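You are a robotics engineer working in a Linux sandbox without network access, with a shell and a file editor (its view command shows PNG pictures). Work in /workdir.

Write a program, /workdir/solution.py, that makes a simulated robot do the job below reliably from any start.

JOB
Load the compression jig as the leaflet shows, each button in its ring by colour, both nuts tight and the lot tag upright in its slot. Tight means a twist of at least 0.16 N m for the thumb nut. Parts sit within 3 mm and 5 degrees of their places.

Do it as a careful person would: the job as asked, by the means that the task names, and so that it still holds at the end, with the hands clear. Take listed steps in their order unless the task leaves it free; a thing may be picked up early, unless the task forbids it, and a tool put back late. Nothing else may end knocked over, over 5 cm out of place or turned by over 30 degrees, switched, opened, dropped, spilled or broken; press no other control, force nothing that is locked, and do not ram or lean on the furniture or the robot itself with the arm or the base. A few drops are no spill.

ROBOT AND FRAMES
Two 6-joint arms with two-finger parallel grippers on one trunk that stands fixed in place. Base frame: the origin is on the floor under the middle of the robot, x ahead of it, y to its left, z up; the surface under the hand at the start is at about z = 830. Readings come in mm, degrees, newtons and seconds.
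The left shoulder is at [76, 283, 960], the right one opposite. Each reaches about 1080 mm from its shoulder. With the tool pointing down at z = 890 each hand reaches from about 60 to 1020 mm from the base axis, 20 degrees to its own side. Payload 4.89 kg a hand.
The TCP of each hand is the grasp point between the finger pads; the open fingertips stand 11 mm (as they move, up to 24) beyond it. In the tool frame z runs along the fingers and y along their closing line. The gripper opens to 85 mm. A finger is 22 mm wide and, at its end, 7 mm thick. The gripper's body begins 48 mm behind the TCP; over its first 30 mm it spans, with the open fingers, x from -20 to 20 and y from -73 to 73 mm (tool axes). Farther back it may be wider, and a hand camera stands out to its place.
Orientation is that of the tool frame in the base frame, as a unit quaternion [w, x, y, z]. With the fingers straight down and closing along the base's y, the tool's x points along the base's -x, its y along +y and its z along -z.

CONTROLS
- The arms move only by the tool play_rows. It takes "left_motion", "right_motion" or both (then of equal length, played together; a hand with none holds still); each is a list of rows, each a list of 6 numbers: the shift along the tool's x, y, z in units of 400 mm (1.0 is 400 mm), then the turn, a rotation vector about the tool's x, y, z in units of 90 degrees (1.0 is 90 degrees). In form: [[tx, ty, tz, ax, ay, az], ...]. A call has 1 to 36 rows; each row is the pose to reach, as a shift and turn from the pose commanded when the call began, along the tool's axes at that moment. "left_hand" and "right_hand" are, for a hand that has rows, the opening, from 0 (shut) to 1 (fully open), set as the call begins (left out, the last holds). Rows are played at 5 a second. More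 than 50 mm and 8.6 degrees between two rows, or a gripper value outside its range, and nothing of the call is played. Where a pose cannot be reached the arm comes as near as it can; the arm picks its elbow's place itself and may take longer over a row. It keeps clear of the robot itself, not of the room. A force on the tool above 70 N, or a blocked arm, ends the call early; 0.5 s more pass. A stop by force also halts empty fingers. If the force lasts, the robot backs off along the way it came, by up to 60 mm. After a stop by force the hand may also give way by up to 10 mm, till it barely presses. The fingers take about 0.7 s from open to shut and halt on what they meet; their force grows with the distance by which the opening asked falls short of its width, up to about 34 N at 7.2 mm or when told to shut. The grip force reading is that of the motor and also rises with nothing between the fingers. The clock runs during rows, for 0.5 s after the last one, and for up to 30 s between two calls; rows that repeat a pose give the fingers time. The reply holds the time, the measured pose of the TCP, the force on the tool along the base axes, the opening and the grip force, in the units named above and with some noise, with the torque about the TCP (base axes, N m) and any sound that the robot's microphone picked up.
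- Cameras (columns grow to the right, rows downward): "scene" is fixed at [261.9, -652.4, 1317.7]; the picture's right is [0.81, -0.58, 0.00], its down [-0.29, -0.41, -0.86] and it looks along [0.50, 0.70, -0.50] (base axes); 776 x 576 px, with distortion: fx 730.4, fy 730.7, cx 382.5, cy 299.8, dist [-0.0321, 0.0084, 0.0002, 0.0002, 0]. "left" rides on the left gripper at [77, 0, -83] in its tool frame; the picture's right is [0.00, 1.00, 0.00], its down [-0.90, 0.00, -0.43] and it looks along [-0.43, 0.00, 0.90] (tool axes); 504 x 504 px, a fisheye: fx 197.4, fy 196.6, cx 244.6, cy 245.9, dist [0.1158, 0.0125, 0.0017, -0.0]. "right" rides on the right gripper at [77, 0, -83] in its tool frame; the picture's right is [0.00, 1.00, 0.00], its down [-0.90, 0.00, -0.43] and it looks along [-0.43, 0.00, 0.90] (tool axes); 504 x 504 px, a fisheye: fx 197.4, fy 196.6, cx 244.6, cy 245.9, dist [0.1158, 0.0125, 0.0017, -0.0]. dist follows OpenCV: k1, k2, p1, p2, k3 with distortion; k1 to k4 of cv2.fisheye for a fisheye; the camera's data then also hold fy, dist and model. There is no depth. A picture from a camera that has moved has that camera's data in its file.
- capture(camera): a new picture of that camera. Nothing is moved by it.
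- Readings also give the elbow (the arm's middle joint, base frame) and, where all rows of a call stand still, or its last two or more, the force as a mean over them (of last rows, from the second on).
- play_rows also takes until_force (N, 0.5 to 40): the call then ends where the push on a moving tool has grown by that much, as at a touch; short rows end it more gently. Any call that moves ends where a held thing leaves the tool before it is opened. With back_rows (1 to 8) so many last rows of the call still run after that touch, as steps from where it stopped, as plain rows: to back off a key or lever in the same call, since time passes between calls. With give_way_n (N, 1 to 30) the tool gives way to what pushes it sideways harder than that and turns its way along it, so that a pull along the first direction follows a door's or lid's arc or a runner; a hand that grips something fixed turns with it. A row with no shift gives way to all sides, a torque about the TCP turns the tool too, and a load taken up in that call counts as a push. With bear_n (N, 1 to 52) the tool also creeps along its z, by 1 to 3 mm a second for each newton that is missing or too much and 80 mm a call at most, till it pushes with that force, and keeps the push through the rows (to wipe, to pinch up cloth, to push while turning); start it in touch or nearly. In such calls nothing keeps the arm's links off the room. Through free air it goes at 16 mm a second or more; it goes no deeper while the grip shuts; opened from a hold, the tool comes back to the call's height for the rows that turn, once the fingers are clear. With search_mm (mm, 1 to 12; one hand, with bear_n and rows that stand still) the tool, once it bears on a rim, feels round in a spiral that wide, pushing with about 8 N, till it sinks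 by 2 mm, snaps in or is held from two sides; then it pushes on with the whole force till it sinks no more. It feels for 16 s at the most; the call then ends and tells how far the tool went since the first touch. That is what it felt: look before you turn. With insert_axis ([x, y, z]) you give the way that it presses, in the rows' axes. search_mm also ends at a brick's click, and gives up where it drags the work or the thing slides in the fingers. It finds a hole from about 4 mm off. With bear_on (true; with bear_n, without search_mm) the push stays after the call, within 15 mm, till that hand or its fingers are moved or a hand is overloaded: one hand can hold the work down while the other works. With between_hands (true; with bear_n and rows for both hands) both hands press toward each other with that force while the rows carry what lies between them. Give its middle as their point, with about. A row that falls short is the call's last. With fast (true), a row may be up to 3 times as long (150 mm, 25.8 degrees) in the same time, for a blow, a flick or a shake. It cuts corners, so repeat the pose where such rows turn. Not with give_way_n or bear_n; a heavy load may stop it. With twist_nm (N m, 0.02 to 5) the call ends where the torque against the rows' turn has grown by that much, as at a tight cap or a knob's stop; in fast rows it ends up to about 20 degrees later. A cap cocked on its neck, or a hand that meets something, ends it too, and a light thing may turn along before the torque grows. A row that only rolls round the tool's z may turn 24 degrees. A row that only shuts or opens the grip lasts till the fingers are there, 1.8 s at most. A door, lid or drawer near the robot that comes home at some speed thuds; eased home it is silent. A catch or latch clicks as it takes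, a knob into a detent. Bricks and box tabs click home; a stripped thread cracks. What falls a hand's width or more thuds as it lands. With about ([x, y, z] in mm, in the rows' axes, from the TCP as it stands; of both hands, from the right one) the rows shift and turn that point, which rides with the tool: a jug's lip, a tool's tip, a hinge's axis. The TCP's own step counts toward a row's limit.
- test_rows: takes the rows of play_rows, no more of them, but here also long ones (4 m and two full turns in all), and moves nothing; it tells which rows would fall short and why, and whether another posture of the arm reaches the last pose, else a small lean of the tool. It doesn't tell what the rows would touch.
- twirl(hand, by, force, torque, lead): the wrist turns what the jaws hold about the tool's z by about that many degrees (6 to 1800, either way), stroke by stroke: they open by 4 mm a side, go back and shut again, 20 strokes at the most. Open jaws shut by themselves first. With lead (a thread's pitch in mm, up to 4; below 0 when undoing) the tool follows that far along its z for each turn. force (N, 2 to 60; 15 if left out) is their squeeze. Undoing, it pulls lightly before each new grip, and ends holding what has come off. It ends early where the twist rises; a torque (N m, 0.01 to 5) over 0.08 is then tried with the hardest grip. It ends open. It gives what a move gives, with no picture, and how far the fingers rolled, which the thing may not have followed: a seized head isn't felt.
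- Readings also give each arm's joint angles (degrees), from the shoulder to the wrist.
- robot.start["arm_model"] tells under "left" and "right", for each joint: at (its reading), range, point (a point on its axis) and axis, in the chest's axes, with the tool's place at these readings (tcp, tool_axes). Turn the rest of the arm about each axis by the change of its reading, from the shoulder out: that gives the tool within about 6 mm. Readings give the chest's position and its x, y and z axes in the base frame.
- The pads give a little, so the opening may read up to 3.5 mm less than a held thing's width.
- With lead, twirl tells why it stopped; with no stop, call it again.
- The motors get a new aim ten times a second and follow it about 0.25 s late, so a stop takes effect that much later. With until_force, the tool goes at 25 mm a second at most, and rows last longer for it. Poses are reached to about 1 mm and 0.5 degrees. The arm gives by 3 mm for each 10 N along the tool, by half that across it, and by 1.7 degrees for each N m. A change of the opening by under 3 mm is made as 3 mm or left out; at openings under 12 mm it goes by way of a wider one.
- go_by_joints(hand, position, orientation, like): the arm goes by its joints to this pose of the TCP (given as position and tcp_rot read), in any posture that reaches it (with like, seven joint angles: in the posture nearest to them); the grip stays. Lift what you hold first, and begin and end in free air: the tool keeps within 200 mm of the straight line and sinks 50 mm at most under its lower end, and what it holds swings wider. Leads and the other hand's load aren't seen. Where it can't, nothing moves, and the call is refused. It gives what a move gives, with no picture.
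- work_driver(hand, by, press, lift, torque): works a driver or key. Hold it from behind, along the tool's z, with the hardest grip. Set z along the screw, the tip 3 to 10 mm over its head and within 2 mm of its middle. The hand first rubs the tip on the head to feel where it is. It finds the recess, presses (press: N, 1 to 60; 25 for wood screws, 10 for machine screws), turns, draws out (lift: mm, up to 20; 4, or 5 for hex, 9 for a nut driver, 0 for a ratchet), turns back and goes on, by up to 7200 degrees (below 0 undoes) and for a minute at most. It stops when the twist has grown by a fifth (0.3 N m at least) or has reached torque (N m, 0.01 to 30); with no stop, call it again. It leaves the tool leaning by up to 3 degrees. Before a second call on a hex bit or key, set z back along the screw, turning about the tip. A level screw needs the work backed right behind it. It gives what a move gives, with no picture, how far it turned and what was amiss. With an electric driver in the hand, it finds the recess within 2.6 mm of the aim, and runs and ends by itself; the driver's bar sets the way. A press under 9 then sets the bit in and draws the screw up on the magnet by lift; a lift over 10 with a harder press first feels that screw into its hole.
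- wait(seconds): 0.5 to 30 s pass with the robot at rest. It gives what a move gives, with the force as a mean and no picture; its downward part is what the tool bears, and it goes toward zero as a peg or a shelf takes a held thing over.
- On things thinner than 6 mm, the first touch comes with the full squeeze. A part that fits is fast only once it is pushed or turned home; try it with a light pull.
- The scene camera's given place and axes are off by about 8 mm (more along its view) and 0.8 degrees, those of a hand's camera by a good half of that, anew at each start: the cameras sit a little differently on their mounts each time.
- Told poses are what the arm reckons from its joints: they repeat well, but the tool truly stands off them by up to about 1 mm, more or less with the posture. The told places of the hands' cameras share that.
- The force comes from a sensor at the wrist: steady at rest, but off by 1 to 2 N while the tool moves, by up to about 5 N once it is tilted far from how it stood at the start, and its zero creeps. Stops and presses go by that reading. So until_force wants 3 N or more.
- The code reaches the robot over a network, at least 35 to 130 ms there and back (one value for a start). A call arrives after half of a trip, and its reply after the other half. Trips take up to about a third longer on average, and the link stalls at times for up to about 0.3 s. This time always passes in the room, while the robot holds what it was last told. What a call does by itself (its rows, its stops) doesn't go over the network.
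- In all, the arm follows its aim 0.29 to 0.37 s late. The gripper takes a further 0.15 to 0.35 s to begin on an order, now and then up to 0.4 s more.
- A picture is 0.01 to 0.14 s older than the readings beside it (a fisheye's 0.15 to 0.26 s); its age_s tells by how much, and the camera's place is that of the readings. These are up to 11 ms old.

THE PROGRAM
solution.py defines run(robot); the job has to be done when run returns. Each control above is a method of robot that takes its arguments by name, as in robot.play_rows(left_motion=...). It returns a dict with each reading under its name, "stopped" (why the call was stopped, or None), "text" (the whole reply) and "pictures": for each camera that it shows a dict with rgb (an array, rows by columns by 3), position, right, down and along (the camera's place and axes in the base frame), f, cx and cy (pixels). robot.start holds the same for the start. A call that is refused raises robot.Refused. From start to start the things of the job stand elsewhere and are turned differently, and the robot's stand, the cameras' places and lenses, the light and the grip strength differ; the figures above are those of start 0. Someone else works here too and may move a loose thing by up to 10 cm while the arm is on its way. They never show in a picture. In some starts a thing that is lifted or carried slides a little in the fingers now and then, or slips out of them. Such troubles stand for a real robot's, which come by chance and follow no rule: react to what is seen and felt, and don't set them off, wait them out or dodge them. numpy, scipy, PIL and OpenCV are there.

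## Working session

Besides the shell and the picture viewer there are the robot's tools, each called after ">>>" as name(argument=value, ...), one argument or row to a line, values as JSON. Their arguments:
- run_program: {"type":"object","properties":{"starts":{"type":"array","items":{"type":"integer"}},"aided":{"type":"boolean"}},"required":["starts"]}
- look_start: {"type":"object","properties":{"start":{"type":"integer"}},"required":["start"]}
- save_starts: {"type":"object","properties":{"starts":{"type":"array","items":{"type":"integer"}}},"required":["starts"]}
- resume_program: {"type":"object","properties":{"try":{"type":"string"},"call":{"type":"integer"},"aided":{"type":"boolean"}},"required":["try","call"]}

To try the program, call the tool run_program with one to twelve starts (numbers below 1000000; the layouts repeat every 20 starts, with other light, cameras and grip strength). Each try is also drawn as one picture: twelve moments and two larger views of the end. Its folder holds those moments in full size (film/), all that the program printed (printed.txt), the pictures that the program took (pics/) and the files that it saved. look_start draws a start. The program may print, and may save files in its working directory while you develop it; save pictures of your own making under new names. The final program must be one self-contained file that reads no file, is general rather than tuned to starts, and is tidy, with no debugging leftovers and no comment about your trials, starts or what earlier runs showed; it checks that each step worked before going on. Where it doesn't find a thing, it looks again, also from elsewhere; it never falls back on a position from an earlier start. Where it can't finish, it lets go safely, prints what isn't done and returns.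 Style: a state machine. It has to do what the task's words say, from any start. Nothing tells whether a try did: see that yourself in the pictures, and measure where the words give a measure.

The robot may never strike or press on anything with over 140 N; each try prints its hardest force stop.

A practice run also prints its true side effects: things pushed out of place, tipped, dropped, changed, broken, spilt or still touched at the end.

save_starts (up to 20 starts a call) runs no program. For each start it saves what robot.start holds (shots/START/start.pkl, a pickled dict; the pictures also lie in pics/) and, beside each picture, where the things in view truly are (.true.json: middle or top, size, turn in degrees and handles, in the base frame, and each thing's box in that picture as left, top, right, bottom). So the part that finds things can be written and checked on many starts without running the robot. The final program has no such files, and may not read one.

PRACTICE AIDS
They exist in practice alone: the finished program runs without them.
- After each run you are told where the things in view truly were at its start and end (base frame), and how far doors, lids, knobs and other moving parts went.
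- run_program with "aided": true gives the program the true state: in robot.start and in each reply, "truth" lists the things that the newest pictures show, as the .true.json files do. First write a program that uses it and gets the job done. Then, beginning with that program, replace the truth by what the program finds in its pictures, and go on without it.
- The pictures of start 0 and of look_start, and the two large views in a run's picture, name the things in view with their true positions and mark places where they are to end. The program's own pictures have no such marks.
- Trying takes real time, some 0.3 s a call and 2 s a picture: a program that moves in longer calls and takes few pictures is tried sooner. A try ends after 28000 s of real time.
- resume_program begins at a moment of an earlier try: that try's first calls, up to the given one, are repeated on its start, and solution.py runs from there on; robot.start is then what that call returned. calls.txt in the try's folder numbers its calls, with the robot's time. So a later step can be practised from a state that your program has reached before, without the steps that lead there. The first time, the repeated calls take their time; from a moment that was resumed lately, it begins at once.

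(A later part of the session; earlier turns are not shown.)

```bash
cd /workdir; cat dev/src/e_round.py dev/src/f_bench.py
```

```text
def resting_height(kind, lean):
    """How high a leaning round part's middle lies over what its low edge rests on."""
    return kind.width / 2 * np.sin(np.radians(lean)) + kind.rim / 2 * np.cos(np.radians(lean))


def resting_poses(kind, near, floors, tumbled=False):
    """Ways for a part to rest over a point: flat on a floor or leaning from the lowest.

    One that has tumbled may also stand on its edge, or lie upside down.
    """
    def about(z, R):
        return Pose(np.array([*near[:2], z]) + R[:, 2] * kind.rim / 2, R)

    if not kind.round:
        floors = [max(min(floors), TRAY)] if kind is TAG else floors
        return [Pose.level(*near[:2], floor + kind.height, yaw) for floor in floors for yaw in range(-90, 90, 6)]
    poses = [Pose.level(*near[:2], floor + kind.height) for floor in floors]
    poses += [about(min(floors) + resting_height(kind, lean), turn(heading(direction) * lean))
              for lean in (20, 32, 44) for direction in range(0, 360, 30)]
    if tumbled:
        poses += [about(floor + kind.width / 2, turn(UP * yaw) @ turn((0, 90, 0)))
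                  for floor in floors for yaw in range(0, 360 if kind is NUT else 180, 15)]
    if kind is NUT:
        poses += [about(floor + kind.rim / 2, turn((0, 180, 0))) for floor in floors]
    return poses


def fit_score(view, kind, pose):
    """How well the part's outline fits, from about 0 to 1."""
    outline = kind.outline_in(pose)
    directions = view.match(outline, pose, np.zeros((1, 3)))[0]
    return float(directions * (0.5 + 0.5 * support([view], outline, pose, within=0.5)))


def refine(views, kind, guess):
    """A guessed pose fitted to the views, keeping its way of resting."""
    leaning = 1 < guess.tilt < STEEP
    swing = 8 if leaning or kind is FALLEN_TAG else 0.01
    play = (LOOSE, LOOSE, 0.2 + swing / 8, swing, swing, 0.01 if leaning else 10)
    pose = align(views, kind.outline_in(guess), guess, play, (2, 1.5, 1.5))
    scores = [fit_score(view, kind, pose) for view in views]
    score = (np.mean(scores) + min(scores)) / 2
    if leaning:
        face_on = max(unit(view.camera.p - pose.p) @ pose.R[:, 2] for view in views)
        score *= min(1, face_on / 0.6) ** 2 * (10 < pose.tilt < 60)
    return Sighting(kind, pose, score)


def locate(views, kind, poses, within):
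    """The part in the pose that fits best, from among these poses shifted a little."""
    shifts = level_grid((0, 0), within, within, 0).reshape(-1, 3)
    guesses = []
    for pose in poses:
        scores = sum(view.match(kind.outline_in(pose), pose, shifts) for view in views)
        guesses.append((scores.max(), pose.shifted(shifts[scores.argmax()])))
    guesses = [guess for _, guess in sorted(guesses, key=lambda guess: -guess[0])]
    fits = [refine(views, kind, guess) for low, high in ((0, 1), (1, STEEP), (STEEP, 91))
            for guess in [guess for guess in guesses if low <= guess.tilt < high][:3]]
    return max(fits, key=lambda fit: fit.score + 0.02 * (fit.pose.tilt < 1))


def locate_seated(views, kind, seat):
    """A part in or near its seat, free to stand high or to lean."""
    shifts = level_grid((0, 0), 8, 8, 0).reshape(-1, 3)
    shifts = np.vstack([shifts + z * UP for z in ((0, 3, 6, 9) if kind is NUT else (0,))])
    scores = sum(view.match(kind.outline, seat, shifts) for view in views)
    swing = {BUTTON: 0.01, NUT: 0.01}.get(kind, 3)
    play = (LOOSE, LOOSE, 0.3 if kind is BUTTON else 2, swing, swing, 0.01 if kind.round else 3)
    pose = align(views, kind.outline, seat.shifted(shifts[scores.argmax()]), play, (2, 1.5, 1.5))
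    return Sighting(kind, pose, np.mean([fit_score(view, kind, pose) for view in views]))


def hue_and_saturation(colours):
    hsv = cv2.cvtColor(np.array(colours, np.float32, ndmin=3), cv2.COLOR_RGB2HSV)
    return hsv[..., 0].squeeze(), hsv[..., 1].squeeze()


def face_colour(views, part):
    """The colour of a round part's top face, in the view where it is least burnt out."""
    points = part.pose.apply(circle((part.kind.width + part.kind.bore) / 4, 24).points)
    return min((np.median(view.colours(points), axis=0) for view in views), key=np.max)


def button_colour(views, button):
    """The name of a button's colour; glare pales its top, but not its side."""
    colours = [face_colour(views, button)]
    side = circle(BUTTON.width / 2, 36, z=-BUTTON.height / 2, side=True)
    points, outward = button.pose.apply(side.points), side.facing[:, 0] @ button.pose.R.T
    lit = np.vstack([view.colours(points)[(outward * unit(view.camera.p - points)).sum(1) > 0.28]
                     for view in views])
    if len(lit):
        colours.append(np.median(lit, axis=0))
    hue, saturation = max(map(hue_and_saturation, colours), key=lambda colour: colour[1])
    if saturation < (0.33 if 10 < hue < 85 else 0.17):
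        return "white"
    if hue < 22 or hue > 290:
        return "red" if saturation > 0.47 else "pink"
    return "yellow" if hue < 85 else "green" if hue < 165 else "blue"


def hollow(views, part):
    """Whether a view shows a dark hole well inside the part's top face."""
    inside = part.pose.apply(level_grid((0, 0), 9, 9, 0).reshape(-1, 3))
    inside = inside[np.linalg.norm(inside - part.pose.p, axis=1) < part.kind.width / 2 - 6]
    face = part.pose.apply(circle(part.kind.width / 2 - 2.5, 24).points)
    return min(view.colours(inside).sum(1).min() / np.median(view.colours(face).sum(1))
               for view in views) < 0.55


def identify_round(views, near, floors, kinds=(SPACER, BUTTON), within=9):
    """The round part near a point, if there is one; a button with a hole is a nut."""
    found = max((locate(views, kind, resting_poses(kind, near, floors), within) for kind in kinds),
                key=lambda sighting: sighting.score)
    if found.kind is BUTTON and hollow(views, found):
        found = locate(views, NUT, resting_poses(NUT, near, floors), within)
    if found.kind is BUTTON:
        found.colour = button_colour(views, found)
        return found if found.score > 0.35 else None
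    hue, saturation = hue_and_saturation(face_colour(views, found))
    metal = saturation > 0.25 and 25 < hue < 70 if found.kind is NUT else saturation < 0.25
    least = 0.3 if found.kind is NUT or found.pose.tilt < 10 else 0.15
    return found if metal and found.score > least and hollow(views, found) else None


def tag_coloured(colours):
    hue, saturation = hue_and_saturation(colours)
    return (hue > 9) & (hue < 26) & (saturation > 0.38)


def tag_share(views, pose, points):
    """How much of the tag's colour shows at these points of its frame."""
    return float(np.mean([tag_coloured(view.colours(pose.apply(points))) for view in views]))


def identify_tag(views, near, floors):
    """The tag near a point: its outline fits, and its colour ends there."""
    tag = locate(views, TAG, resting_poses(TAG, near, floors), 15)
    on_it = tag_share(views, tag.pose, [(x, 0, z) for x in range(-15, 16, 3) for z in (-1, -3, -6)])
    around = tag_share(views, tag.pose, circle(45, 36).points)
    return tag if tag.score > 0.3 and on_it > 0.5 and around < 0.1 else None


def likely_places(view, z):
    """Where a view suggests a part at about this height, as (strength, kind, point)."""
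    grid = level_grid(view.camera.p, 270, 270, z)
    edges = edge_field(view.plan(grid), 3.0) * view.shows(grid)[..., None].astype(np.float32)
    places = []
    for kind in (SPACER, BUTTON):
        ring, angle = annulus(kind.width / 2, 1.2)
        response = (cv2.filter2D(edges[..., 0], -1, ring * np.cos(2 * angle))
                    + cv2.filter2D(edges[..., 1], -1, ring * np.sin(2 * angle)))
        places += [(response[r, c], kind, grid[r, c]) for r, c in peaks(response, 0.24, 10)]

    grid = grid[::2, ::2] + 25 * UP
    tinted = (tag_coloured(view.plan(grid).clip(0, 255)) & view.shows(grid)).astype(np.float32)
    response = cv2.GaussianBlur(tinted, (0, 0), 3.5) - cv2.GaussianBlur(tinted, (0, 0), 10)
    return places + [(response[r, c], TAG, grid[r, c]) for r, c in peaks(response, 0.08, 10)]


def loose_parts(views, floors_at, z=TRAY + 5):
    """The round parts and the tag that two or more of these views agree on."""
    places = [(*place, view) for view in views for place in likely_places(view, z)]
    found, tried = [], []
    for _, kind, point, view in sorted(places, key=lambda place: -place[0]):
        if any(k is kind and gap(point, p) < 9 for k, p in tried):
            continue
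        if not any(k is kind and v is not view and gap(point, p) < 14 for _, k, p, v in places):
            continue
        tried.append((kind, point))
        showing = [v for v in views if v.shows(level_grid(point, 14, 14, point[2], 14)).all()]
        showing.sort(key=lambda v: gap(v.camera.p, point))
        showing = showing[:2] + [v for v in showing[2:3] if gap(v.camera.p, point) < 220]
        if len(showing) >= 2:
            found.append(identify_tag(showing, point, floors_at(point)) if kind is TAG
                         else identify_round(showing, point, floors_at(point), (kind,)))
    return distinct(filter(None, found), 14)


def clutter(views, points):
    """How rough the bench looks at the points; 1 where no view shows it."""
    total = count = 0
    for view in views:
        seen = view.shows(points) & (np.linalg.norm((points - view.camera.p)[..., :2], axis=-1) < 280)
        total = total + seen * sample(view.roughness, view.project(points))
        count = count + seen
    return np.where(count > 0, total / np.maximum(count, 1), 1.0)


# --------------------------------------------------------------- the bench

class Bench:
    """What is known of the bench: the jig, the loose parts, and where there is room."""

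    def __init__(self):
        self.views = []
        self.jig = None
        self.deck = BASE_TOP
        self.stock = []
        self.front, self.back = 0.0, np.inf

    def forget(self, point, within=12):
        self.stock = [part for part in self.stock if gap(part.middle, point) > within]

    def note(self, parts):
        for part in parts:
            self.forget(part.middle)
            if self.front - 130 < part.middle[0] < self.back + 120:
                self.stock.append(part)

    def measure(self):
        """Take the depth of the work area from the parts that were clearly seen."""
        clear = [part for part in self.stock if part.score > 0.5 and part.pose.tilt < 10]
        places = [part.middle[0] for part in clear] + [self.jig.p[0]]
        self.front, self.back = min(places), max(places)
        self.stock, stock = [], self.stock
        self.note(stock)

    def floors_at(self, point):
        """The heights of what a part at this point may be lying on."""
        tops = [(Sighting(JIG, self.jig, 1), {BASE_TOP, self.deck, self.deck + BUTTON.height})]
        tops += [(part, {part.pose.p[2]}) for part in self.stock if part.kind is PLATEN]
        floors = {BENCH, TRAY}
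        for top, heights in tops:
            if top.overlaps(point, -6):
                return sorted(heights)
            if top.overlaps(point):
                floors |= heights
        return sorted(floors)

    def tall_things(self):
        """Points that the upper parts of the fingers have to stay away from."""
        posts = list(self.jig.apply([(-POST_X, 0, 0), (POST_X, 0, 0)]))
        return posts + [part.middle for part in self.stock if part.kind is TAG]

    def clear_spots(self, kind, near):
        """Level poses on the bare bench with room for a part and the fingers, the nearest first."""
        spacing = 3
        grid = level_grid(((self.front + self.back) / 2, 0), (self.back - self.front) / 2 + 200, 620,
                          BENCH, spacing)
        taken = cv2.blur(clutter(self.views, grid), (3, 3)) > 0.25
        for thing in self.stock + [Sighting(JIG, self.jig, 1)]:
            x, y, _ = np.moveaxis(abs(thing.pose.local(grid)), 2, 0)
            margin = 40 if thing.kind is JIG else 8
            taken |= (x < thing.kind.length / 2 + margin) & (y < thing.kind.width / 2 + margin)
        room = np.ones(((kind.length + 50) // spacing, (kind.width + 50) // spacing), np.uint8)
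        free = cv2.dilate(taken.astype(np.uint8), room) == 0
        free &= (grid[..., 0] > self.jig.p[0] - 260) & (grid[..., 0] < self.back - 60) & (abs(grid[..., 1]) < 520)
        spots = sorted(grid[::3, ::3][free[::3, ::3]], key=lambda spot: gap(spot, near))
        return [Pose.level(*spot[:2], BENCH + kind.height, 90) for spot in spots]


# ------------------------------------------------------------------ grasps

LEANS = {TAG: (0, -12, 12, -24, 24, -34, 34, -42, 42), PLATEN: (0, -8, 8, -15, 15, -22, 22)}


def grasp_pose(part, yaw, aside=0.0, lean=0.0):
    """The tool's pose that has the fingers at their depth on either side of a part."""
    kind = part.kind
    flat_on_bench = part.pose.tilt < 10 and part.pose.p[2] - kind.height < BENCH + 4
    lowest = (BENCH if flat_on_bench else TRAY) + 1.0 + FINGER_WIDTH / 2 * np.sin(np.radians(abs(lean)))
    tips = max(part.pose.p[2] - kind.depth, lowest)
    tool = Pose.downward(*(part.middle + aside * heading(yaw))[:2], tips, yaw)
    return tool @ Pose(R=turn((0, lean, 0))) @ Pose((0, 0, -finger_reach(kind.width)))


def grasp_opening(kind):
    return kind.width + 14


def both_ways(yaw):
    """The yaws along this line that the wrist can take with the camera not at the back."""
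    yaw = wrap(yaw, 180)
    return [way for way in (yaw, yaw - np.copysign(180, yaw)) if abs(way) < YAW_LIMIT]


def grasp_cost(part, grasp, views, tall_things):
    """How much seems to be in the way of the fingers."""
    inner, outer = part.kind.width / 2 + 5, grasp_opening(part.kind) / 2 + 11
    pad = level_grid((0, (inner + outer) / 2), FINGER_WIDTH / 2 + 1, (outer - inner) / 2, 0, 2)
    under_tool = Pose.level(*grasp.p[:2], part.middle[2] - 2, grasp.yaw)
    cost = np.mean(clutter(views, under_tool.apply(np.vstack([pad, -pad]))) ** 2)
    for x, y, _ in under_tool.local(tall_things):
        cost += abs(x) < 22 and 8 < abs(y) < 75
    return cost + 0.01 * abs(grasp.yaw) / 90 + 0.004 * gap(grasp.p, part.middle)


def grasps(part, views, tall_things):
    """The ways to take a part, the best first."""
    if not part.kind.round:
        return [grasp_pose(part, yaw, lean=lean) for lean in LEANS[part.kind] for yaw in both_ways(part.pose.yaw)]
    if part.pose.tilt > 10:
        x, y, _ = part.pose.R[:, 2]
        across = np.degrees(np.arctan2(y, x))
        return [grasp_pose(part, yaw, aside) for swing, aside in ((0, 0), (15, 0), (-15, 0), (0, 4), (0, -4))
                for yaw in both_ways(across + swing)]
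    asides = (0,) if part.kind is NUT else (0, -3, 3)
    options = [grasp_pose(part, yaw, aside) for yaw in range(-90, 91, 10) for aside in asides]
    return sorted(options, key=lambda grasp: grasp_cost(part, grasp, views, tall_things))


def in_tool(tool, part, level=False):
    """A part's pose in the tool's frame; a round part takes the tool's yaw."""
    R = part.pose.R
    if part.kind.round:
        axis = UP if level else R[:, 2]
        along = unit(np.cross(tool.R[:, 1], axis))
        R = np.c_[along, np.cross(axis, along), axis]
    return tool.inverse() @ Pose(part.pose.p, R)


def locate_held(view, kind, expected):
    """A held part that may have slid or turned between the pads; expected is in the tool's frame.

    A button's turn is left out: its plain outline doesn't tell it, and it drops flat anyway.
    """
    tool = view.tool
    pivot = Pose((0, 0, finger_reach(kind.width) - kind.depth / 2))
    shifts = np.array([(x, 0, z) for x in np.arange(-8, 8.1, 0.5) for z in range(-4, 7)])
    guesses = []
    for angle in (0,) if kind is BUTTON else range(-40, 41, 8) if kind.round else range(-12, 13, 3):
        pose = tool @ pivot @ Pose(R=turn((0, angle, 0))) @ pivot.inverse() @ expected
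        scores = view.match(kind.outline, pose, shifts @ tool.R.T) - 0.015 * abs(shifts[:, 2]) - 0.003 * abs(angle)
        guesses.append((scores.max(), pose.shifted(tool.R @ shifts[scores.argmax()])))
    guess = max(guesses, key=lambda option: option[0])[1]
    swing = 0.01 if kind is BUTTON else 2
    play = (LOOSE, LOOSE, 0.3, swing, swing, 0.01) if kind.round else (LOOSE, LOOSE, 2, swing, swing, swing)
    pose = align([view], kind.outline, guess, play, (2, 1.5, 1.5))
    return Sighting(kind, pose, fit_score(view, kind, pose))
```

```bash
cd /workdir; cat dev/src/g_hand.py; cat dev/hook.py; cat dev/res.py; cat dev/exp5.py
```

```text
# ------------------------------------------------------------------- hands

class Setback(Exception):
    """A step has not gone as planned."""


OVERHEAD = BENCH + 136
LOOKOUT = BENCH + 210
ROW_LIMIT = 36
TOUCH = 4.0

# The arm: both long links stretched, the wrist's sideways offset, its link, and the tool.
ARM_SPAN, WRIST_ASIDE, WRIST_LINK, TOOL_LENGTH = 817.0, 127.0, 100.0, 242.0


class Hand:
    """One arm with its gripper and its camera."""

    def __init__(self, robot, name):
        self.robot = robot
        self.name = name
        self.side = 1 if name == "left" else -1
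        self.reading = robot.start
        self.shoulder = np.add(robot.start["chest position"], robot.start["arm_model"][name]["point"][0])
        self.eye = Eye(self.pose, robot.start["pictures"][name])

    def read(self, name):
        return self.reading[f"{self.name}_{name}"]

    @property
    def pose(self):
        w, x, y, z = self.read("tcp_rot")
        return Pose(self.read("position"), Rotation.from_quat([x, y, z, w]).as_matrix())

    @property
    def opening(self):
        return float(self.read("grip_width"))

    def spare_reach(self, pose):
        """By how much the arm could stretch farther than this pose needs."""
        wrist = pose.apply((0, 0, -TOOL_LENGTH)) - self.shoulder
        outward = unit(wrist * (1, 1, 0))
        link = unit(np.array([-pose.R[2, 2], pose.R[:, 2] @ outward]))
        ahead = np.sqrt(max(gap(wrist, (0, 0)) ** 2 - WRIST_ASIDE ** 2, 0))
        return ARM_SPAN - np.linalg.norm((ahead, wrist[2]) - WRIST_LINK * link)

    def reaches(self, pose):
        return self.spare_reach(pose) > 6

    def nearest(self, pose):
        """The pose, leaning outward and then drawn back as far as it is out of reach."""
        outward = unit((pose.p - self.shoulder) * (1, 1, 0))
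        while not self.reaches(pose):
            lean = np.cross(outward, UP) * (pose.tilt < 40)
            pose = pose.nudged(np.r_[-outward, lean])
        return pose

    def play(self, poses, opening=None, **options):
        """Run through the poses; gives whether a touch that was asked for ended that."""
        steps = [self.pose.inverse() @ pose for pose in poses]
        options[f"{self.name}_motion"] = [
            [*(step.p / 400), *(Rotation.from_matrix(step.R).as_rotvec(degrees=True) / 90)] for step in steps]
        if opening is not None:
            options[f"{self.name}_hand"] = float(np.clip(opening / 85, 0, 1))
        self.reading = self.robot.play_rows(**options)
        stopped = self.reading["stopped"]
        if stopped and "as was asked" not in stopped and "search_mm" not in options:
            raise Setback(stopped)
        return bool(stopped)

    def move(self, goal, opening=None, settle=1, **options):
        """Go straight to the goal, easing in and out."""
        start = self.pose
        twist = start.twist_to(goal)
        count = int(1.5 * max(np.linalg.norm(twist[:3]) / 45, np.linalg.norm(twist[3:]) / 8.2)) + 1
        if count + settle > ROW_LIMIT:
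            return (self.move(start.nudged(twist / 2), opening, 0, **options)
                    or self.move(goal, None, settle, **options))
        shares = np.arange(1, count + 1) / count
        poses = [start.nudged(twist * s * s * (3 - 2 * s)) for s in shares]
        return self.play(poses + [goal] * settle, opening, **options)

    def feel(self, goal, settle=1):
        """Go slowly to the goal; gives whether a touch came first."""
        return self.move(goal, settle=settle, until_force=TOUCH)

    def rise(self, z):
        if self.pose.p[2] < z - 2:
            self.move(self.nearest(self.pose.at_height(z)), settle=0)

    def travel(self, goal, opening=None, settle=3):
        """Rise to the goal's height or the clear one, and go across to the goal."""
        self.rise(min(goal.p[2], OVERHEAD))
        if abs(goal.yaw - self.pose.yaw) > 150:
            self.move(Pose.downward(*(self.pose.p + goal.p) / 2, (self.pose.yaw + goal.yaw) / 2), settle=0)
        self.move(self.nearest(goal), opening, settle)

    def park(self):
        home = Pose.downward(430, 400 * self.side, LOOKOUT + 40)
        if gap(self.pose.p, home.p) > 10:
            self.travel(home, settle=0)

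    def grip(self, opening):
        self.play([self.pose] * 3, opening)

    def press(self, force, **options):
        """Push straight down until nothing gives, then take the push off."""
        rows = 2 if "search_mm" in options else 30
        self.play([self.pose] * rows, bear_n=force, insert_axis=list(-UP @ self.pose.R), **options)
        if "search_mm" not in options:
            self.move(self.pose.shifted(0.25 * force * UP))

    def twirl(self, by):
        """Turn the nut between the fingers, on or off; gives whether the full twist ended that."""
        self.reading = self.robot.twirl(hand=self.name, by=by, force=20, torque=NUT_TORQUE * (1 + (by < 0)),
                                        lead=float(np.copysign(THREAD_PITCH, by)))
        return "torque asked for" in (self.reading["stopped"] or "")

    def look(self):
        picture = self.robot.capture(camera=self.name)["pictures"][self.name]
        return View(self.eye, picture, self.pose.p, self.opening)

    def look_from(self, point, z, yaw, opening=85):
        self.travel(Pose.downward(point[0], point[1], z, yaw), opening)
        return self.look()

    def look_around(self, point, yaws=(-50, 50)):
        """Close views of a point from several sides, the nearest side first."""
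        ordered = sorted(yaws, reverse=self.pose.yaw > np.mean(yaws))
        return [self.look_from(point, OVERHEAD, yaw) for yaw in ordered]


@dataclass
class Plan:
    """A hand, its grasp for a part, and whether it can seat the part from that grasp."""
    hand: Hand
    grasp: Pose
    seats: bool




# ===== dev hooks =====
import pickle as _pk, time as _tm, traceback as _tb
np.set_printoptions(precision=1,suppress=True,linewidth=200)
_CAP=750; _LOG=[]; _F=open('trace.txt','w'); _S={'state':'','job':None,'truth':None}
def _p(*a): print(*a,file=_F,flush=True)
class _Robot:
    def __init__(s,r): s.r=r; s.start=r.start; s.Refused=r.Refused; s.n=0
    def __getattr__(s,name):
        def call(**k):
            if s.n>=_CAP or _tm.process_time()>900: raise SystemExit('dev cap reached')
            out=getattr(s.r,name)(**k); s.n+=1
            if name=='capture': _S['pic']=out['pictures'][k['camera']]; _S['truth']=out.get('truth')
            else:
                h=k.get('hand') or ('left' if 'left_motion' in k else 'right'); st=out['stopped'] or ''
                _p('   %d %s %s'%(s.n,name[:5],h[0]),np.array(out[h+'_position']),'w',out[h+'_grip_width'],'F',np.array(out[h+'_contact_force']),{a:b for a,b in k.items() if a in('bear_n','search_mm','until_force')} or '',out.get('fingers rolled',''),'TOUCH' if 'as was asked' in st else st[:200])
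            return out
        return call
_look=Hand.look
def _look2(self):
    v=_look(self); j=_S['job']; v.n=len(_LOG)
    _LOG.append(dict(hand=self.name,pic={k:x for k,x in _S['pic'].items() if k!='rgb'},p=self.pose.p,opening=self.opening,state=_S['state'],step=j.steps.index(j.step) if j.step else -1,truth=_S['truth'],call=j.robot.n,
        held=None if j.held is None else (j.held.p.copy(),j.held.R.copy()),kind=j.part and j.part.kind.name))
    return v
Hand.look=_look2
def _f(s): return 'None' if s is None else '%s %s %s tilt %.0f yaw %.1f s %.2f'%(s.kind.name,s.colour or '',s.middle,s.pose.tilt,s.pose.yaw,s.score)
def _wrap(name):
    f=getattr(Job,name)
    def g(self):
        _S['state']=name; _p('== %s [%s] view %d cpu %.0f'%(name.upper(),self.step,len(_LOG),_tm.process_time()))
        try: return f(self)
        except Setback as e: _p('!! SETBACK',e); raise
        finally:
            if name in('survey','search'):
                if self.bench.jig: _p('  jig',self.bench.jig.p,'%.2f'%self.bench.jig.yaw)
                for s in self.bench.stock: _p('  stock',_f(s))
            if name=='find' and self.step.kind is PLATEN: _p('  part',_f(self.part))
            if name in('pick','carry') and self.held is not None: _p('  held',self.held.p,'tilt %.1f'%self.held.tilt)
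    setattr(Job,name,g)
for _s in State:
    if _s is not State.DONE: _wrap(_s.name.lower())
def _trace(name):
    f=globals()[name]
    def g(*a,**k):
        r=f(*a,**k)
        if _S['state'] not in('survey','search'): _p('    %s ->'%name,_f(r))
        return r
    globals()[name]=g
for _n in('identify_round','identify_tag','locate_held','locate_seated'): _trace(_n)
_jip=Job.track_jig
def _jip2(self,views):
    j=self.bench.jig; sp=support(views,LOADED_JIG.outline,j,within=1.5); r=_jip(self,views)
    _p('    jig %s %.2f'%(r,sp),self.bench.jig.p[:2],'%.2f'%self.bench.jig.yaw,'truth',[(t['centre'],t['tilt']) for t in _S['truth'] or [] if gap(t['centre'],views[0].tool.p)<25 and t['centre'][2]>POST_TOP]); return r
Job.track_jig=_jip2
def run(robot):
    j=Job(_Robot(robot)); _S['job']=j
    try: j.run()
    finally:
        _p('END cpu %.0f'%_tm.process_time())
        _pk.dump(dict(log=_LOG,eyes={h.name:[(m.p,m.R) for m in(h.eye.told_mount,h.eye.mount)] for h in j.hands},jig=j.bench.jig and (j.bench.jig.p,j.bench.jig.R)),open('log.pkl','wb'))

# ===== resume helper (dev) =====
import pickle as _pk2
def resumed(robot,run):
    D=_pk2.load(open('/workdir/runs/%s/log.pkl'%run,'rb')); n=int(run.split('start')[-1])
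    S=_pk2.load(open('/workdir/shots/%d/start.pkl'%(n%20),'rb'))
    now=dict(robot.start); robot.start=S
    j=Job(robot); robot.start=now
    r=robot.wait(seconds=0.5)
    for h in j.hands:
        h.reading=r; h.eye.told_mount,h.eye.mount=[Pose(*m) for m in D['eyes'][h.name]]; h.eye.calibrated=True
    j.bench.jig=Pose(*D['jig'])
    return j
def truth(robot,hand,name):
    c=robot.capture(camera=hand.name)
    return [(t['centre'],t['tilt'],t['yaw']) for t in c['truth'] if name in t['name']]
def dump(j):
    _pk2.dump(dict(log=_LOG,eyes={h.name:[(m.p,m.R) for m in(h.eye.told_mount,h.eye.mount)] for h in j.hands},jig=(j.bench.jig.p,j.bench.jig.R)),open('log.pkl','wb'))
def run(robot):
    R=_Robot(robot); j=resumed(R,'021_start42'); _S['job']=j
    B,A=j.hands; s=B.side
    held=Pose((6,0,finger_reach(36)-2),np.diag([-1,1,-1.]))
    robot.capture(camera='right')
    F=Pose((560,0,1020),turn((-45*0,0,0))@np.c_[unit(np.array([0,s,1.])),(-s,0,0),unit(np.array([0,-s,1.]))])
    print(np.linalg.det(F.R))
    A.travel(F@held.inverse()); print(A.pose.p,A.pose.twist_to(F@held.inverse()),A.read('joint angles'),truth(robot,A,'tag'))
    take=Pose(F.apply((21-15+finger_reach(2),0,-1)),turn((-45*s,0,0))@Pose.downward(0,0,0).R)
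    print(take.R[:,2],-F.R[:,0])
    B.travel(take@Pose((0,0,-70)),16); print(B.pose.twist_to(take@Pose((0,0,-70))),truth(robot,B,'tag'))
    print(B.feel(take,settle=2),B.pose.twist_to(take),truth(robot,B,'tag'))
    robot.capture(camera='scene')
    B.grip(0); print(B.opening,B.read('contact_force'),truth(robot,B,'tag'))
    A.grip(50); print(B.opening,truth(robot,B,'tag'))
    A.move(A.pose@Pose((0,0,-70))); A.park()
    j.step=j.steps[-1]; j.part=Sighting(TAG,Pose.level(0,0,880),1)
    for lean in (0,12,24,34,-12,-24,-34,-42,42):
        j.held=in_tool(grasp_pose(j.part,0,lean=0),j.part)
    B.travel(Pose.downward(600,200,1000)); print(B.pose.p,truth(robot,B,'tag'),j.held.p,j.seating(B,j.held))
```

```bash
cd /workdir; cat dev/src/h_job.py
```

```text
# ----------------------------------------------------------------- the job

class State(Enum):
    SURVEY = auto()
    NEXT = auto()
    FIND = auto()
    SEARCH = auto()
    PICK = auto()
    SET_ASIDE = auto()
    CARRY = auto()
    FIT = auto()
    TIGHTEN = auto()
    UNSCREW = auto()
    CHECK = auto()
    RECOVER = auto()
    FINISH = auto()
    DONE = auto()


# How often one step may enter a state before the job is given up.
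PATIENCE = {State.SURVEY: 3, State.FIND: 40, State.SEARCH: 6, State.PICK: 12, State.CARRY: 14,
            State.UNSCREW: 3, State.RECOVER: 14}


class Job:
    """The state machine; each state is the method of its name and gives the next state."""

    def __init__(self, robot):
        self.robot = robot
        self.hands = [Hand(robot, "left"), Hand(robot, "right")]
        self.hand = self.hands[0]
        self.bench = Bench()
        self.steps = leaflet()
        self.done = []
        self.visits = Counter()
        self.step = None
        self.part = None      # the sighting of the part in work
        self.views = []       # the close views of that part
        self.blocked = []     # grasps that have failed on it
        self.held = None      # its pose in the tool's frame, while it is held
        self.lost_at = None   # where a part was last known to be

    def run(self):
        state = State.SURVEY
        while state is not State.DONE:
            self.visits[self.step, state] += 1
            if self.visits[self.step, state] > PATIENCE.get(state, np.inf):
                print(f"{self.step or 'survey'}: giving up at {state.name}")
                state = State.FINISH
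            try:
                state = getattr(self, state.name.lower())()
            except (Setback, self.robot.Refused) as setback:
                print(f"{self.step or 'survey'}: {setback}")
                state = State.RECOVER

    # The states.

    def survey(self):
        """Look over the bench, calibrate both cameras and take stock."""
        bench = self.bench
        bench.views, ringed = [], []
        for hand in self.hands:
            views, seen = self.sweep(self.use(hand), 50 * (self.visits[None, State.SURVEY] - 1))
            bench.views += views
            ringed += seen
        ringed = sorted(distinct(ringed, 40), key=lambda part: (part.kind is PLATEN, part.middle[0]))
        for hand in reversed(self.hands):
            for part in ringed:
                wanted = not hand.eye.calibrated or part.kind is JIG and bench.jig is None
                if wanted and hand.reaches(Pose.downward(*part.middle[:2], POST_TOP + 40)):
                    self.calibrate_on(self.use(hand), part)
            if not hand.eye.calibrated:
                raise Setback(f"the {hand.name} camera could not be calibrated")
        if bench.jig is None:
            raise Setback("the jig was not found")
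        self.take_stock(bench.views)
        bench.measure()
        return State.NEXT

    def next(self):
        to_do = [step for step in self.steps if step not in self.done]
        if not to_do:
            return State.FINISH
        self.step = to_do[0]
        self.bench.deck = self.step.floor
        self.blocked = []
        return State.FIND

    def find(self):
        """Take a close look at the best sighting of the part that is needed."""
        plans = [(part, self.plan(part, self.hands)) for part in self.bench.stock if self.needed(part)]
        plans = [(part, plan) for part, plan in plans if plan]
        if not plans:
            self.blocked = []
            return State.SEARCH
        guess, plan = max(plans, key=lambda entry: entry[0].score + 0.2 * entry[1].seats)
        plain = guess.score > 0.45 and guess.pose.tilt < 10
        self.views = self.use(plan.hand).look_around(guess.middle, (-50, 50) if plain else (-90, -30, 30, 90))
        self.bench.forget(guess.middle)
        self.part = self.identify(self.views, guess)
        if self.part is None:
            if guess.score > 0.3:
                self.lost_at = guess.middle
            return State.FIND
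        self.bench.note([self.part])
        return State.PICK if self.needed(self.part) and self.plan(self.part, [self.hand]) else State.FIND

    def search(self):
        """Look again for what is missing: first where it was lost, then everywhere."""
        views = []
        if self.lost_at is not None:
            hand = self.use(self.nearest_hands(self.lost_at)[0])
            x, y = min(self.lost_at[0], self.bench.back - 40), self.lost_at[1]
            self.lost_at = None
            for dx, dy, yaw in ((-60, -10, 90), (40, -10, 90), (40, 0, 0), (40, 10, -90), (-60, 10, -90)):
                views.append(hand.look_from((x + dx, y + dy), LOOKOUT - 30, yaw))
        else:
            for hand in self.hands:
                views += self.sweep(self.use(hand), 55 * self.visits[self.step, State.SEARCH] % 160 - 40)[0]
        self.take_stock(views)
        return State.FIND

    def pick(self):
        """Come down over the part and take it."""
        hand, part = self.hand, self.part
        grasp = self.plan(part, [hand]).grasp
        hand.travel(grasp.at_height(OVERHEAD), grasp_opening(part.kind), settle=1)
        self.blocked.append(grasp)
        if hand.feel(grasp, settle=2) and hand.pose.p[2] > grasp.p[2] + 2.5:
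            raise Setback("something is in the way of the fingers")
        self.bench.forget(part.middle)
        self.held = in_tool(hand.pose, part)
        self.held.p[1] = 0.0
        hand.grip(0)
        hand.rise(self.carrying_height())
        if self.empty_handed():
            raise Setback("the fingers are empty")
        self.blocked = []
        square = part.pose.tilt < 10 and self.gripping()
        return State.CARRY if square and self.seating(hand, self.held) else State.SET_ASIDE

    def set_aside(self):
        """Put the held part down, to be taken afresh: flat, and where it can be seated from."""
        hand, kind = self.hand, self.part.kind
        if kind.round:
            spot = self.resting_place()
            lean = np.degrees(np.arctan2(self.held.R[0, 2], -self.held.R[2, 2]))
            tool = Pose.downward(0, 0, 0) @ Pose(R=turn((0, np.clip(lean, -25, 25), 0)))
            goal = tool.shifted(spot.p - UP * kind.rim / 2 - (tool @ self.held).apply((0, 0, -kind.rim / 2)))
        else:
            spot = self.part.pose
            goal = min((pose @ self.held.inverse() for pose in (spot, spot @ HALF_TURN)),
                       key=lambda pose: abs(wrap(pose.yaw - hand.pose.yaw)))
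        hand.travel(goal.at_height(self.carrying_height()), settle=0)
        if not hand.feel(goal.shifted(-5 * UP)):
            raise Setback("the part has not touched down")
        self.let_go()
        self.bench.note([Sighting(kind, spot, 1, self.part.colour)])
        return State.FIND

    def carry(self):
        """Bring the part over its seat, and see how it is held and where the jig is."""
        hand, kind = self.hand, self.part.kind
        hand.travel(self.seating(hand, self.held).at_height(self.carrying_height()))
        view = hand.look()
        if kind is not TAG:
            seen = locate_held(view, kind, self.held)
            self.held = in_tool(view.tool, seen, level=seen.pose.tilt < 12)
            if seen.pose.tilt >= 12:
                return State.SET_ASIDE
        view.cover(view.tool @ self.held, kind)
        if not self.track_jig([view]):
            self.relocate_jig()
        return State.FIT if self.gripping() and self.seating(hand, self.held) else State.SET_ASIDE

    def fit(self):
        """Lower the part into its seat; where it meets a rim, let it find its way in."""
        hand, step = self.hand, self.step
        goal = self.seating(hand, self.held)
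        entry = {BUTTON: step.floor, TAG: SLOT_TOP}.get(step.kind, POST_TOP) - step.floor
        home = NUT_TRAVEL if step.kind is NUT else 0.0
        hand.move(goal.at_height(self.carrying_height()))
        hand.feel(goal.shifted(-4 * UP))
        for options in ({"give_way_n": 3}, {"search_mm": 4}, {"give_way_n": 3}):
            if step.kind is not BUTTON and home + 1.5 < hand.pose.p[2] - goal.p[2] < entry + 8:
                hand.press(8, **options)
                hand.feel(hand.pose.at_height(goal.p[2] - 4))
        short = hand.pose.p[2] - goal.p[2] - home
        if short > (2.5 if step.kind is NUT else 6):
            raise Setback(f"the part stops {short:.0f} mm short of its seat")
        if step.kind is NUT:
            self.held = None
            return State.TIGHTEN
        self.let_go()
        return State.CHECK

    def tighten(self):
        """Run the nut down its post until it takes the full twist."""
        hand = self.hand
        post = hand.pose.p
        for _ in range(5):
            if hand.twirl(720):
                hand.rise(OVERHEAD)
                return State.CHECK
            hand.move(Pose.downward(*post[:2], hand.pose.p[2]))
        print(f"{self.step}: it does not come tight")
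        self.part.pose = (self.bench.jig @ self.step.seat).shifted(NUT_TRAVEL / 2 * UP)
        return State.UNSCREW

    def unscrew(self):
        """Take a nut that has not gone on properly off its post again."""
        hand = self.hand
        grasp = grasp_pose(self.part, 0)
        hand.travel(grasp.at_height(OVERHEAD), grasp_opening(NUT))
        hand.feel(grasp)
        self.held = in_tool(hand.pose, self.part, level=True)
        for _ in range(5):
            hand.twirl(-720)
            if hand.opening < NUT.width + 2:
                return State.RECOVER
            hand.move(grasp.at_height(hand.pose.p[2]))
        self.held = None
        print(f"{self.step}: it does not come off")
        return State.FINISH

    def check(self):
        """See that the part sits where it belongs, and that the buttons beside it still do."""
        bench, step = self.bench, self.step
        self.done.append(step)
        if step.kind is SPACER:
            return State.NEXT  # only the post lets it down this far
        row = [other for other in self.done if other.kind is BUTTON and other.floor == step.floor]
        views = self.hand.look_around(bench.jig.p if step in row else (bench.jig @ step.seat).p, (-40, 40))
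        self.track_jig(views)
        for other in row if step in row else [step]:
            seat = bench.jig @ other.seat
            seen = locate_seated(views, other.kind, seat)
            seen.colour = other.colour
            if seen.score > 0.25:
                right = gap(seen.pose.p, seat.p) < 2.2 and seen.pose.p[2] < seat.p[2] + 3.5 and seen.pose.tilt < 4
            else:
                right = other.colour and button_colour(views, Sighting(BUTTON, seat, 0)) == other.colour
            if not right:
                print(f"{other}: it does not sit right")
                self.done.remove(other)
                if other.kind is NUT and seen.score > 0.25:
                    self.part = seen
                    return State.UNSCREW
                bench.note([Sighting(other.kind, seen.pose, 1, other.colour)])
        return State.NEXT

    def recover(self):
        """Get the hand clear, with or without its part."""
        hand = self.hand
        if self.step is None:
            hand.rise(LOOKOUT)
            return State.SURVEY
        if self.held is not None:
            hand.grip(0)
        if self.held is not None and self.empty_handed():
            self.held, self.lost_at = None, hand.pose.p
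        if self.held is None:
            hand.rise(OVERHEAD)
            return State.FIND
        hand.rise(self.carrying_height())
        again = self.visits[self.step, State.RECOVER] % 2 and self.seating(hand, self.held)
        return State.CARRY if again else State.SET_ASIDE

    def finish(self):
        """Put down what is still held, get the hands clear and tell what is left undone."""
        actions = [self.set_aside] if self.held is not None else []
        for action in actions + [hand.park for hand in self.hands]:
            try:
                action()
            except (Setback, self.robot.Refused) as setback:
                print(f"While clearing away: {setback}")
        for step in self.steps:
            if step not in self.done:
                print(f"Not done: {step}")
        return State.DONE

    # Looking.

    def sweep(self, hand, offset):
        """Views over this hand's half of the bench, and the jig and platens in them."""
        views, ringed = [], []
        rows, places = [500, 690], [470, 310, 150, -10]
        for x in rows:
            for y in places:
                views.append(hand.look_from((x, hand.side * (y + offset)), LOOKOUT, -90 * hand.side))
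                ringed += ringed_parts(views[-1])
            places.reverse()
            farthest = max((part.middle[0] for part in ringed), default=0)
            if len(rows) == 2 and x == rows[-1] and farthest > x + 70:
                rows.append(farthest - 10)
        return views, ringed

    def calibrate_on(self, hand, part):
        x, y, _ = part.middle
        views = [hand.look_from((x + dx, y + dy), OVERHEAD + dz, yaw) for dx, dy, dz, yaw in (
            (0, 0, 0, -85), (0, 0, 0, 0), (0, 0, 0, 85), (-40, 40, 40, 30), (-40, -40, -20, -30))]
        top = BASE_TOP if part.kind is JIG else TRAY + 16
        pose = calibrate(views, part.kind, Pose.level(x, y, top, part.pose.yaw))
        if pose and part.kind is JIG:
            self.bench.jig = face_slot(views, pose)

    def take_stock(self, views):
        bench = self.bench
        ringed = distinct([part for view in views for part in ringed_parts(view)], 40)
        bench.note(part for part in ringed if part.kind is PLATEN and gap(part.middle, bench.jig.p) > 10)
        seats = [(bench.jig @ step.seat).p for step in self.done]
        bench.note(part for part in loose_parts(views, bench.floors_at)
                   if all(gap(part.middle, seat) > 5 for seat in seats))

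    def identify(self, views, guess):
        """What these views show at the place of an earlier sighting."""
        if guess.kind is TAG:
            return identify_tag(views, guess.middle, self.bench.floors_at(guess.middle))
        if guess.kind is PLATEN:
            pose = align(views, PLATEN.outline, guess.pose, (LOOSE, LOOSE, 10, 3, 3, LOOSE), (5, 3, 2, 1.5))
            score = min(support([view], PLATEN.outline, pose) for view in views)
            return Sighting(PLATEN, pose, score) if score > 0.5 else None
        return identify_round(views, guess.middle, self.bench.floors_at(guess.middle), within=12)

    def track_jig(self, views):
        """Whether the jig still stands where it did; several views also follow its creep."""
        bench = self.bench
        for view in views:
            if self.step.floor > BASE_TOP or self.step.kind is TAG:
                view.cover(bench.jig.at_height(max(self.step.floor, POST_TOP - 12)), PLATEN)
        there = support(views, LOADED_JIG.outline, bench.jig, within=1.5) > 0.62
        if there and len(views) > 1:
            bench.jig = align(views, LOADED_JIG.outline, bench.jig, (0.3, 0.3, 0.01, 0.01, 0.01, 0.2), (2, 1.5))
        for view in views:
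            view.covers.clear()
        return there

    def relocate_jig(self):
        """Find the jig again, within a hand's width of where it was."""
        jig = self.bench.jig
        views = [self.hand.look_from(jig.p, LOOKOUT, yaw, opening=None) for yaw in (-60, 60)]
        poses = [jig @ Pose.level(x, y, 0, yaw) for x, y, _ in level_grid((0, 0), 100, 100, 0, 20).reshape(-1, 3)
                 for yaw in range(-30, 31, 4)]
        found = locate(views, LOADED_JIG, poses, 10)
        if found.score < 0.3:
            raise Setback("the jig is not to be seen")
        self.bench.jig = found.pose.at_height(BASE_TOP)

    # Planning and handling.

    def use(self, hand):
        """Work with this hand, the other one being out of its way."""
        for other in self.hands:
            if other is not hand:
                other.park()
        self.hand = hand
        return hand

    def nearest_hands(self, point):
        return sorted(self.hands, key=lambda hand: gap(hand.shoulder, point))

    def needed(self, part):
        return (part.kind, part.colour) == (self.step.kind, self.step.colour)

    def empty_handed(self):
        return self.hand.opening < 1

    def gripping(self):
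        """Whether the fingers stand as far apart as the part is wide."""
        return not self.empty_handed() and -3.5 < self.hand.opening - self.part.kind.width < 2.5

    def carrying_height(self):
        """The TCP's height at which the held part clears the jig."""
        return POST_TOP + 16 + self.part.kind.height + self.held.p[2]

    def seating(self, hand, held):
        """The tool's pose that has a part held like this in its seat, if the hand gets there."""
        seat = self.bench.jig @ self.step.seat
        seats = [Pose(seat.p)] if self.step.kind is NUT else [seat, seat @ HALF_TURN]
        poses = [seat @ held.inverse() for seat in seats]
        lift = (POST_TOP + 16 - self.step.floor) * UP
        poses = [pose for pose in poses if abs(pose.yaw) < YAW_LIMIT and hand.reaches(pose.shifted(lift))]
        return min(poses, key=lambda pose: abs(pose.yaw), default=None)

    def plan(self, part, hands):
        """How one of these hands can take a part, if possible so that it can also seat it."""
        options = [grasp for grasp in grasps(part, self.views, self.bench.tall_things())
                   if not any(gap(grasp.p, failed.p) < 2 and abs(wrap(grasp.yaw - failed.yaw, 180)) < 12
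                              for failed in self.blocked)]
        hands = [hand for hand in self.nearest_hands(part.middle) if hand in hands]
        able = [(hand, grasp) for grasp in options for hand in hands if hand.reaches(grasp.shifted(30 * UP))]
        for hand, grasp in able:
            if self.seating(hand, in_tool(grasp, part, level=True)):
                return Plan(hand, grasp, True)
        return Plan(*able[0], False) if able else None

    def resting_place(self):
        """A clear spot for the held round part, in reach of this hand and of one that can seat it."""
        flat = Sighting(self.part.kind, Pose.level(0, 0, BENCH + self.part.kind.height), 1)
        held = in_tool(grasp_pose(flat, 0), flat)
        fitter = next((hand for hand in [self.hand] + self.hands if self.seating(hand, held)), self.hand)
        for spot in self.bench.clear_spots(flat.kind, self.hand.pose.p):
            over = Pose.downward(*spot.p[:2], OVERHEAD)
            if min(self.hand.spare_reach(over), fitter.spare_reach(over)) > 30:
                return spot
        raise Setback("there is no room to lay the part down")

    def let_go(self):
        hand = self.hand
        hand.grip(self.part.kind.width + 11)
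        self.held = None
        hand.rise(OVERHEAD)


def run(robot):
    Job(robot).run()
```

```bash
cd /workdir; ls dev/*.py; for f in dev/exp2.py dev/exp3.py dev/exp4.py dev/exp6.py; do echo "### $f"; cat $f; done
```

```text
dev/base.py
dev/chk.py
dev/collect1.py
dev/collect2.py
dev/data.py
dev/e1.py
dev/e2.py
dev/ed.py
dev/exp1.py
dev/exp2.py
dev/exp5.py
dev/exp6.py
dev/exp7.py
dev/g1.py
dev/g2.py
dev/held_data.py
dev/hook.py
dev/res.py
dev/rl.py
dev/s1.py
dev/s2.py
dev/sol.py
dev/solution_dev_021.py
dev/t1.py
dev/t10.py
dev/t11.py
dev/t12.py
dev/t13.py
dev/t2.py
dev/t3.py
dev/t4.py
dev/t5.py
dev/t6.py
dev/t7.py
dev/t8.py
dev/t9.py
dev/tum.py
dev/u1.py
dev/u2.py
dev/u3.py
dev/u4.py
dev/u5.py
dev/u6.py
dev/u7.py
dev/u8.py
dev/u9.py
dev/v0.py
### dev/exp2.py
import pickle
np.set_printoptions(precision=2,suppress=True,linewidth=200)
def run(robot):
    for h in('left','right'): robot.start.setdefault('pictures',{})[h]=robot.capture(camera=h)['pictures'][h]
    R=Hand(robot,'right'); L=Hand(robot,'left'); H=L if L.pose.p[2]<R.pose.p[2] else R
    jig=Pose.level(661.68,-81.97,848,-163.19); x=-66 if H is L else 0; hold=25.3 if H is L else 17.3; yaw=wrap(jig.yaw,180)
    def rep(m): print(m,jig.local(H.pose.p)-(x,0,hold-848),'yaw %.1f tilt %.1f'%(H.pose.yaw-yaw,H.pose.tilt),'F',H.read('contact_force'),'t',H.reading['t'],'|',(H.reading['stopped'] or '')[:150],{k:v for k,v in H.reading.items() if not k.startswith(('left','right','chest','t','stopped','pic'))})
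    for mode,o in (('give',(1.3,0,0)),('give',(0,2,0)),('search',(1.3,0,0)),('search',(0,2,0)),('search',(-2,2,0)),('search',(0,0,1.0))):
        q=jig.apply((x+o[0],o[1],0)); H.move(H.pose.at_height(907+hold)); H.move(Pose.downward(q[0],q[1],905+hold,yaw+o[2]),settle=2)
        H.move(H.pose.at_height(893+hold),until_force=4); rep('touch %s'%(o,))
        if H.pose.p[2]-hold<895: continue
        if mode=='give': H.play([H.pose]*30,bear_n=12,give_way_n=3)
        else: H.play([H.pose]*2,bear_n=10,search_mm=4)
        rep('  '+mode)
    print(robot.capture(camera=H.name)['truth'][0])
### dev/exp3.py
### dev/exp4.py
### dev/exp6.py
def run(robot):
    R=_Robot(robot); j=resumed(R,'021_start48'); _S['job']=j
    B,A=j.hands
    seat=j.bench.jig@j.steps[-1].seat
    g=grasp_pose(Sighting(TAG,seat,1),seat.yaw)
    for off,ang in ((0,6),(1.5,0),(0,-12),(-3,0)):
        A.travel(g.at_height(OVERHEAD),26); A.feel(g); A.grip(0)
        foot=seat@Pose((0,0,-42))
        goal=foot@Pose((0,off,0.5),turn((ang,0,0)))@foot.inverse()@g
        A.move(goal); print(off,ang,A.pose.twist_to(goal),A.read('contact_force'),truth(robot,A,'tag'))
        A.grip(24); print('   ',truth(robot,A,'tag'))
        A.rise(OVERHEAD); print('   ',truth(robot,A,'tag'))cat: dev/exp3.py: No such file or directory
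cat: dev/exp4.py: No such file or directory
```

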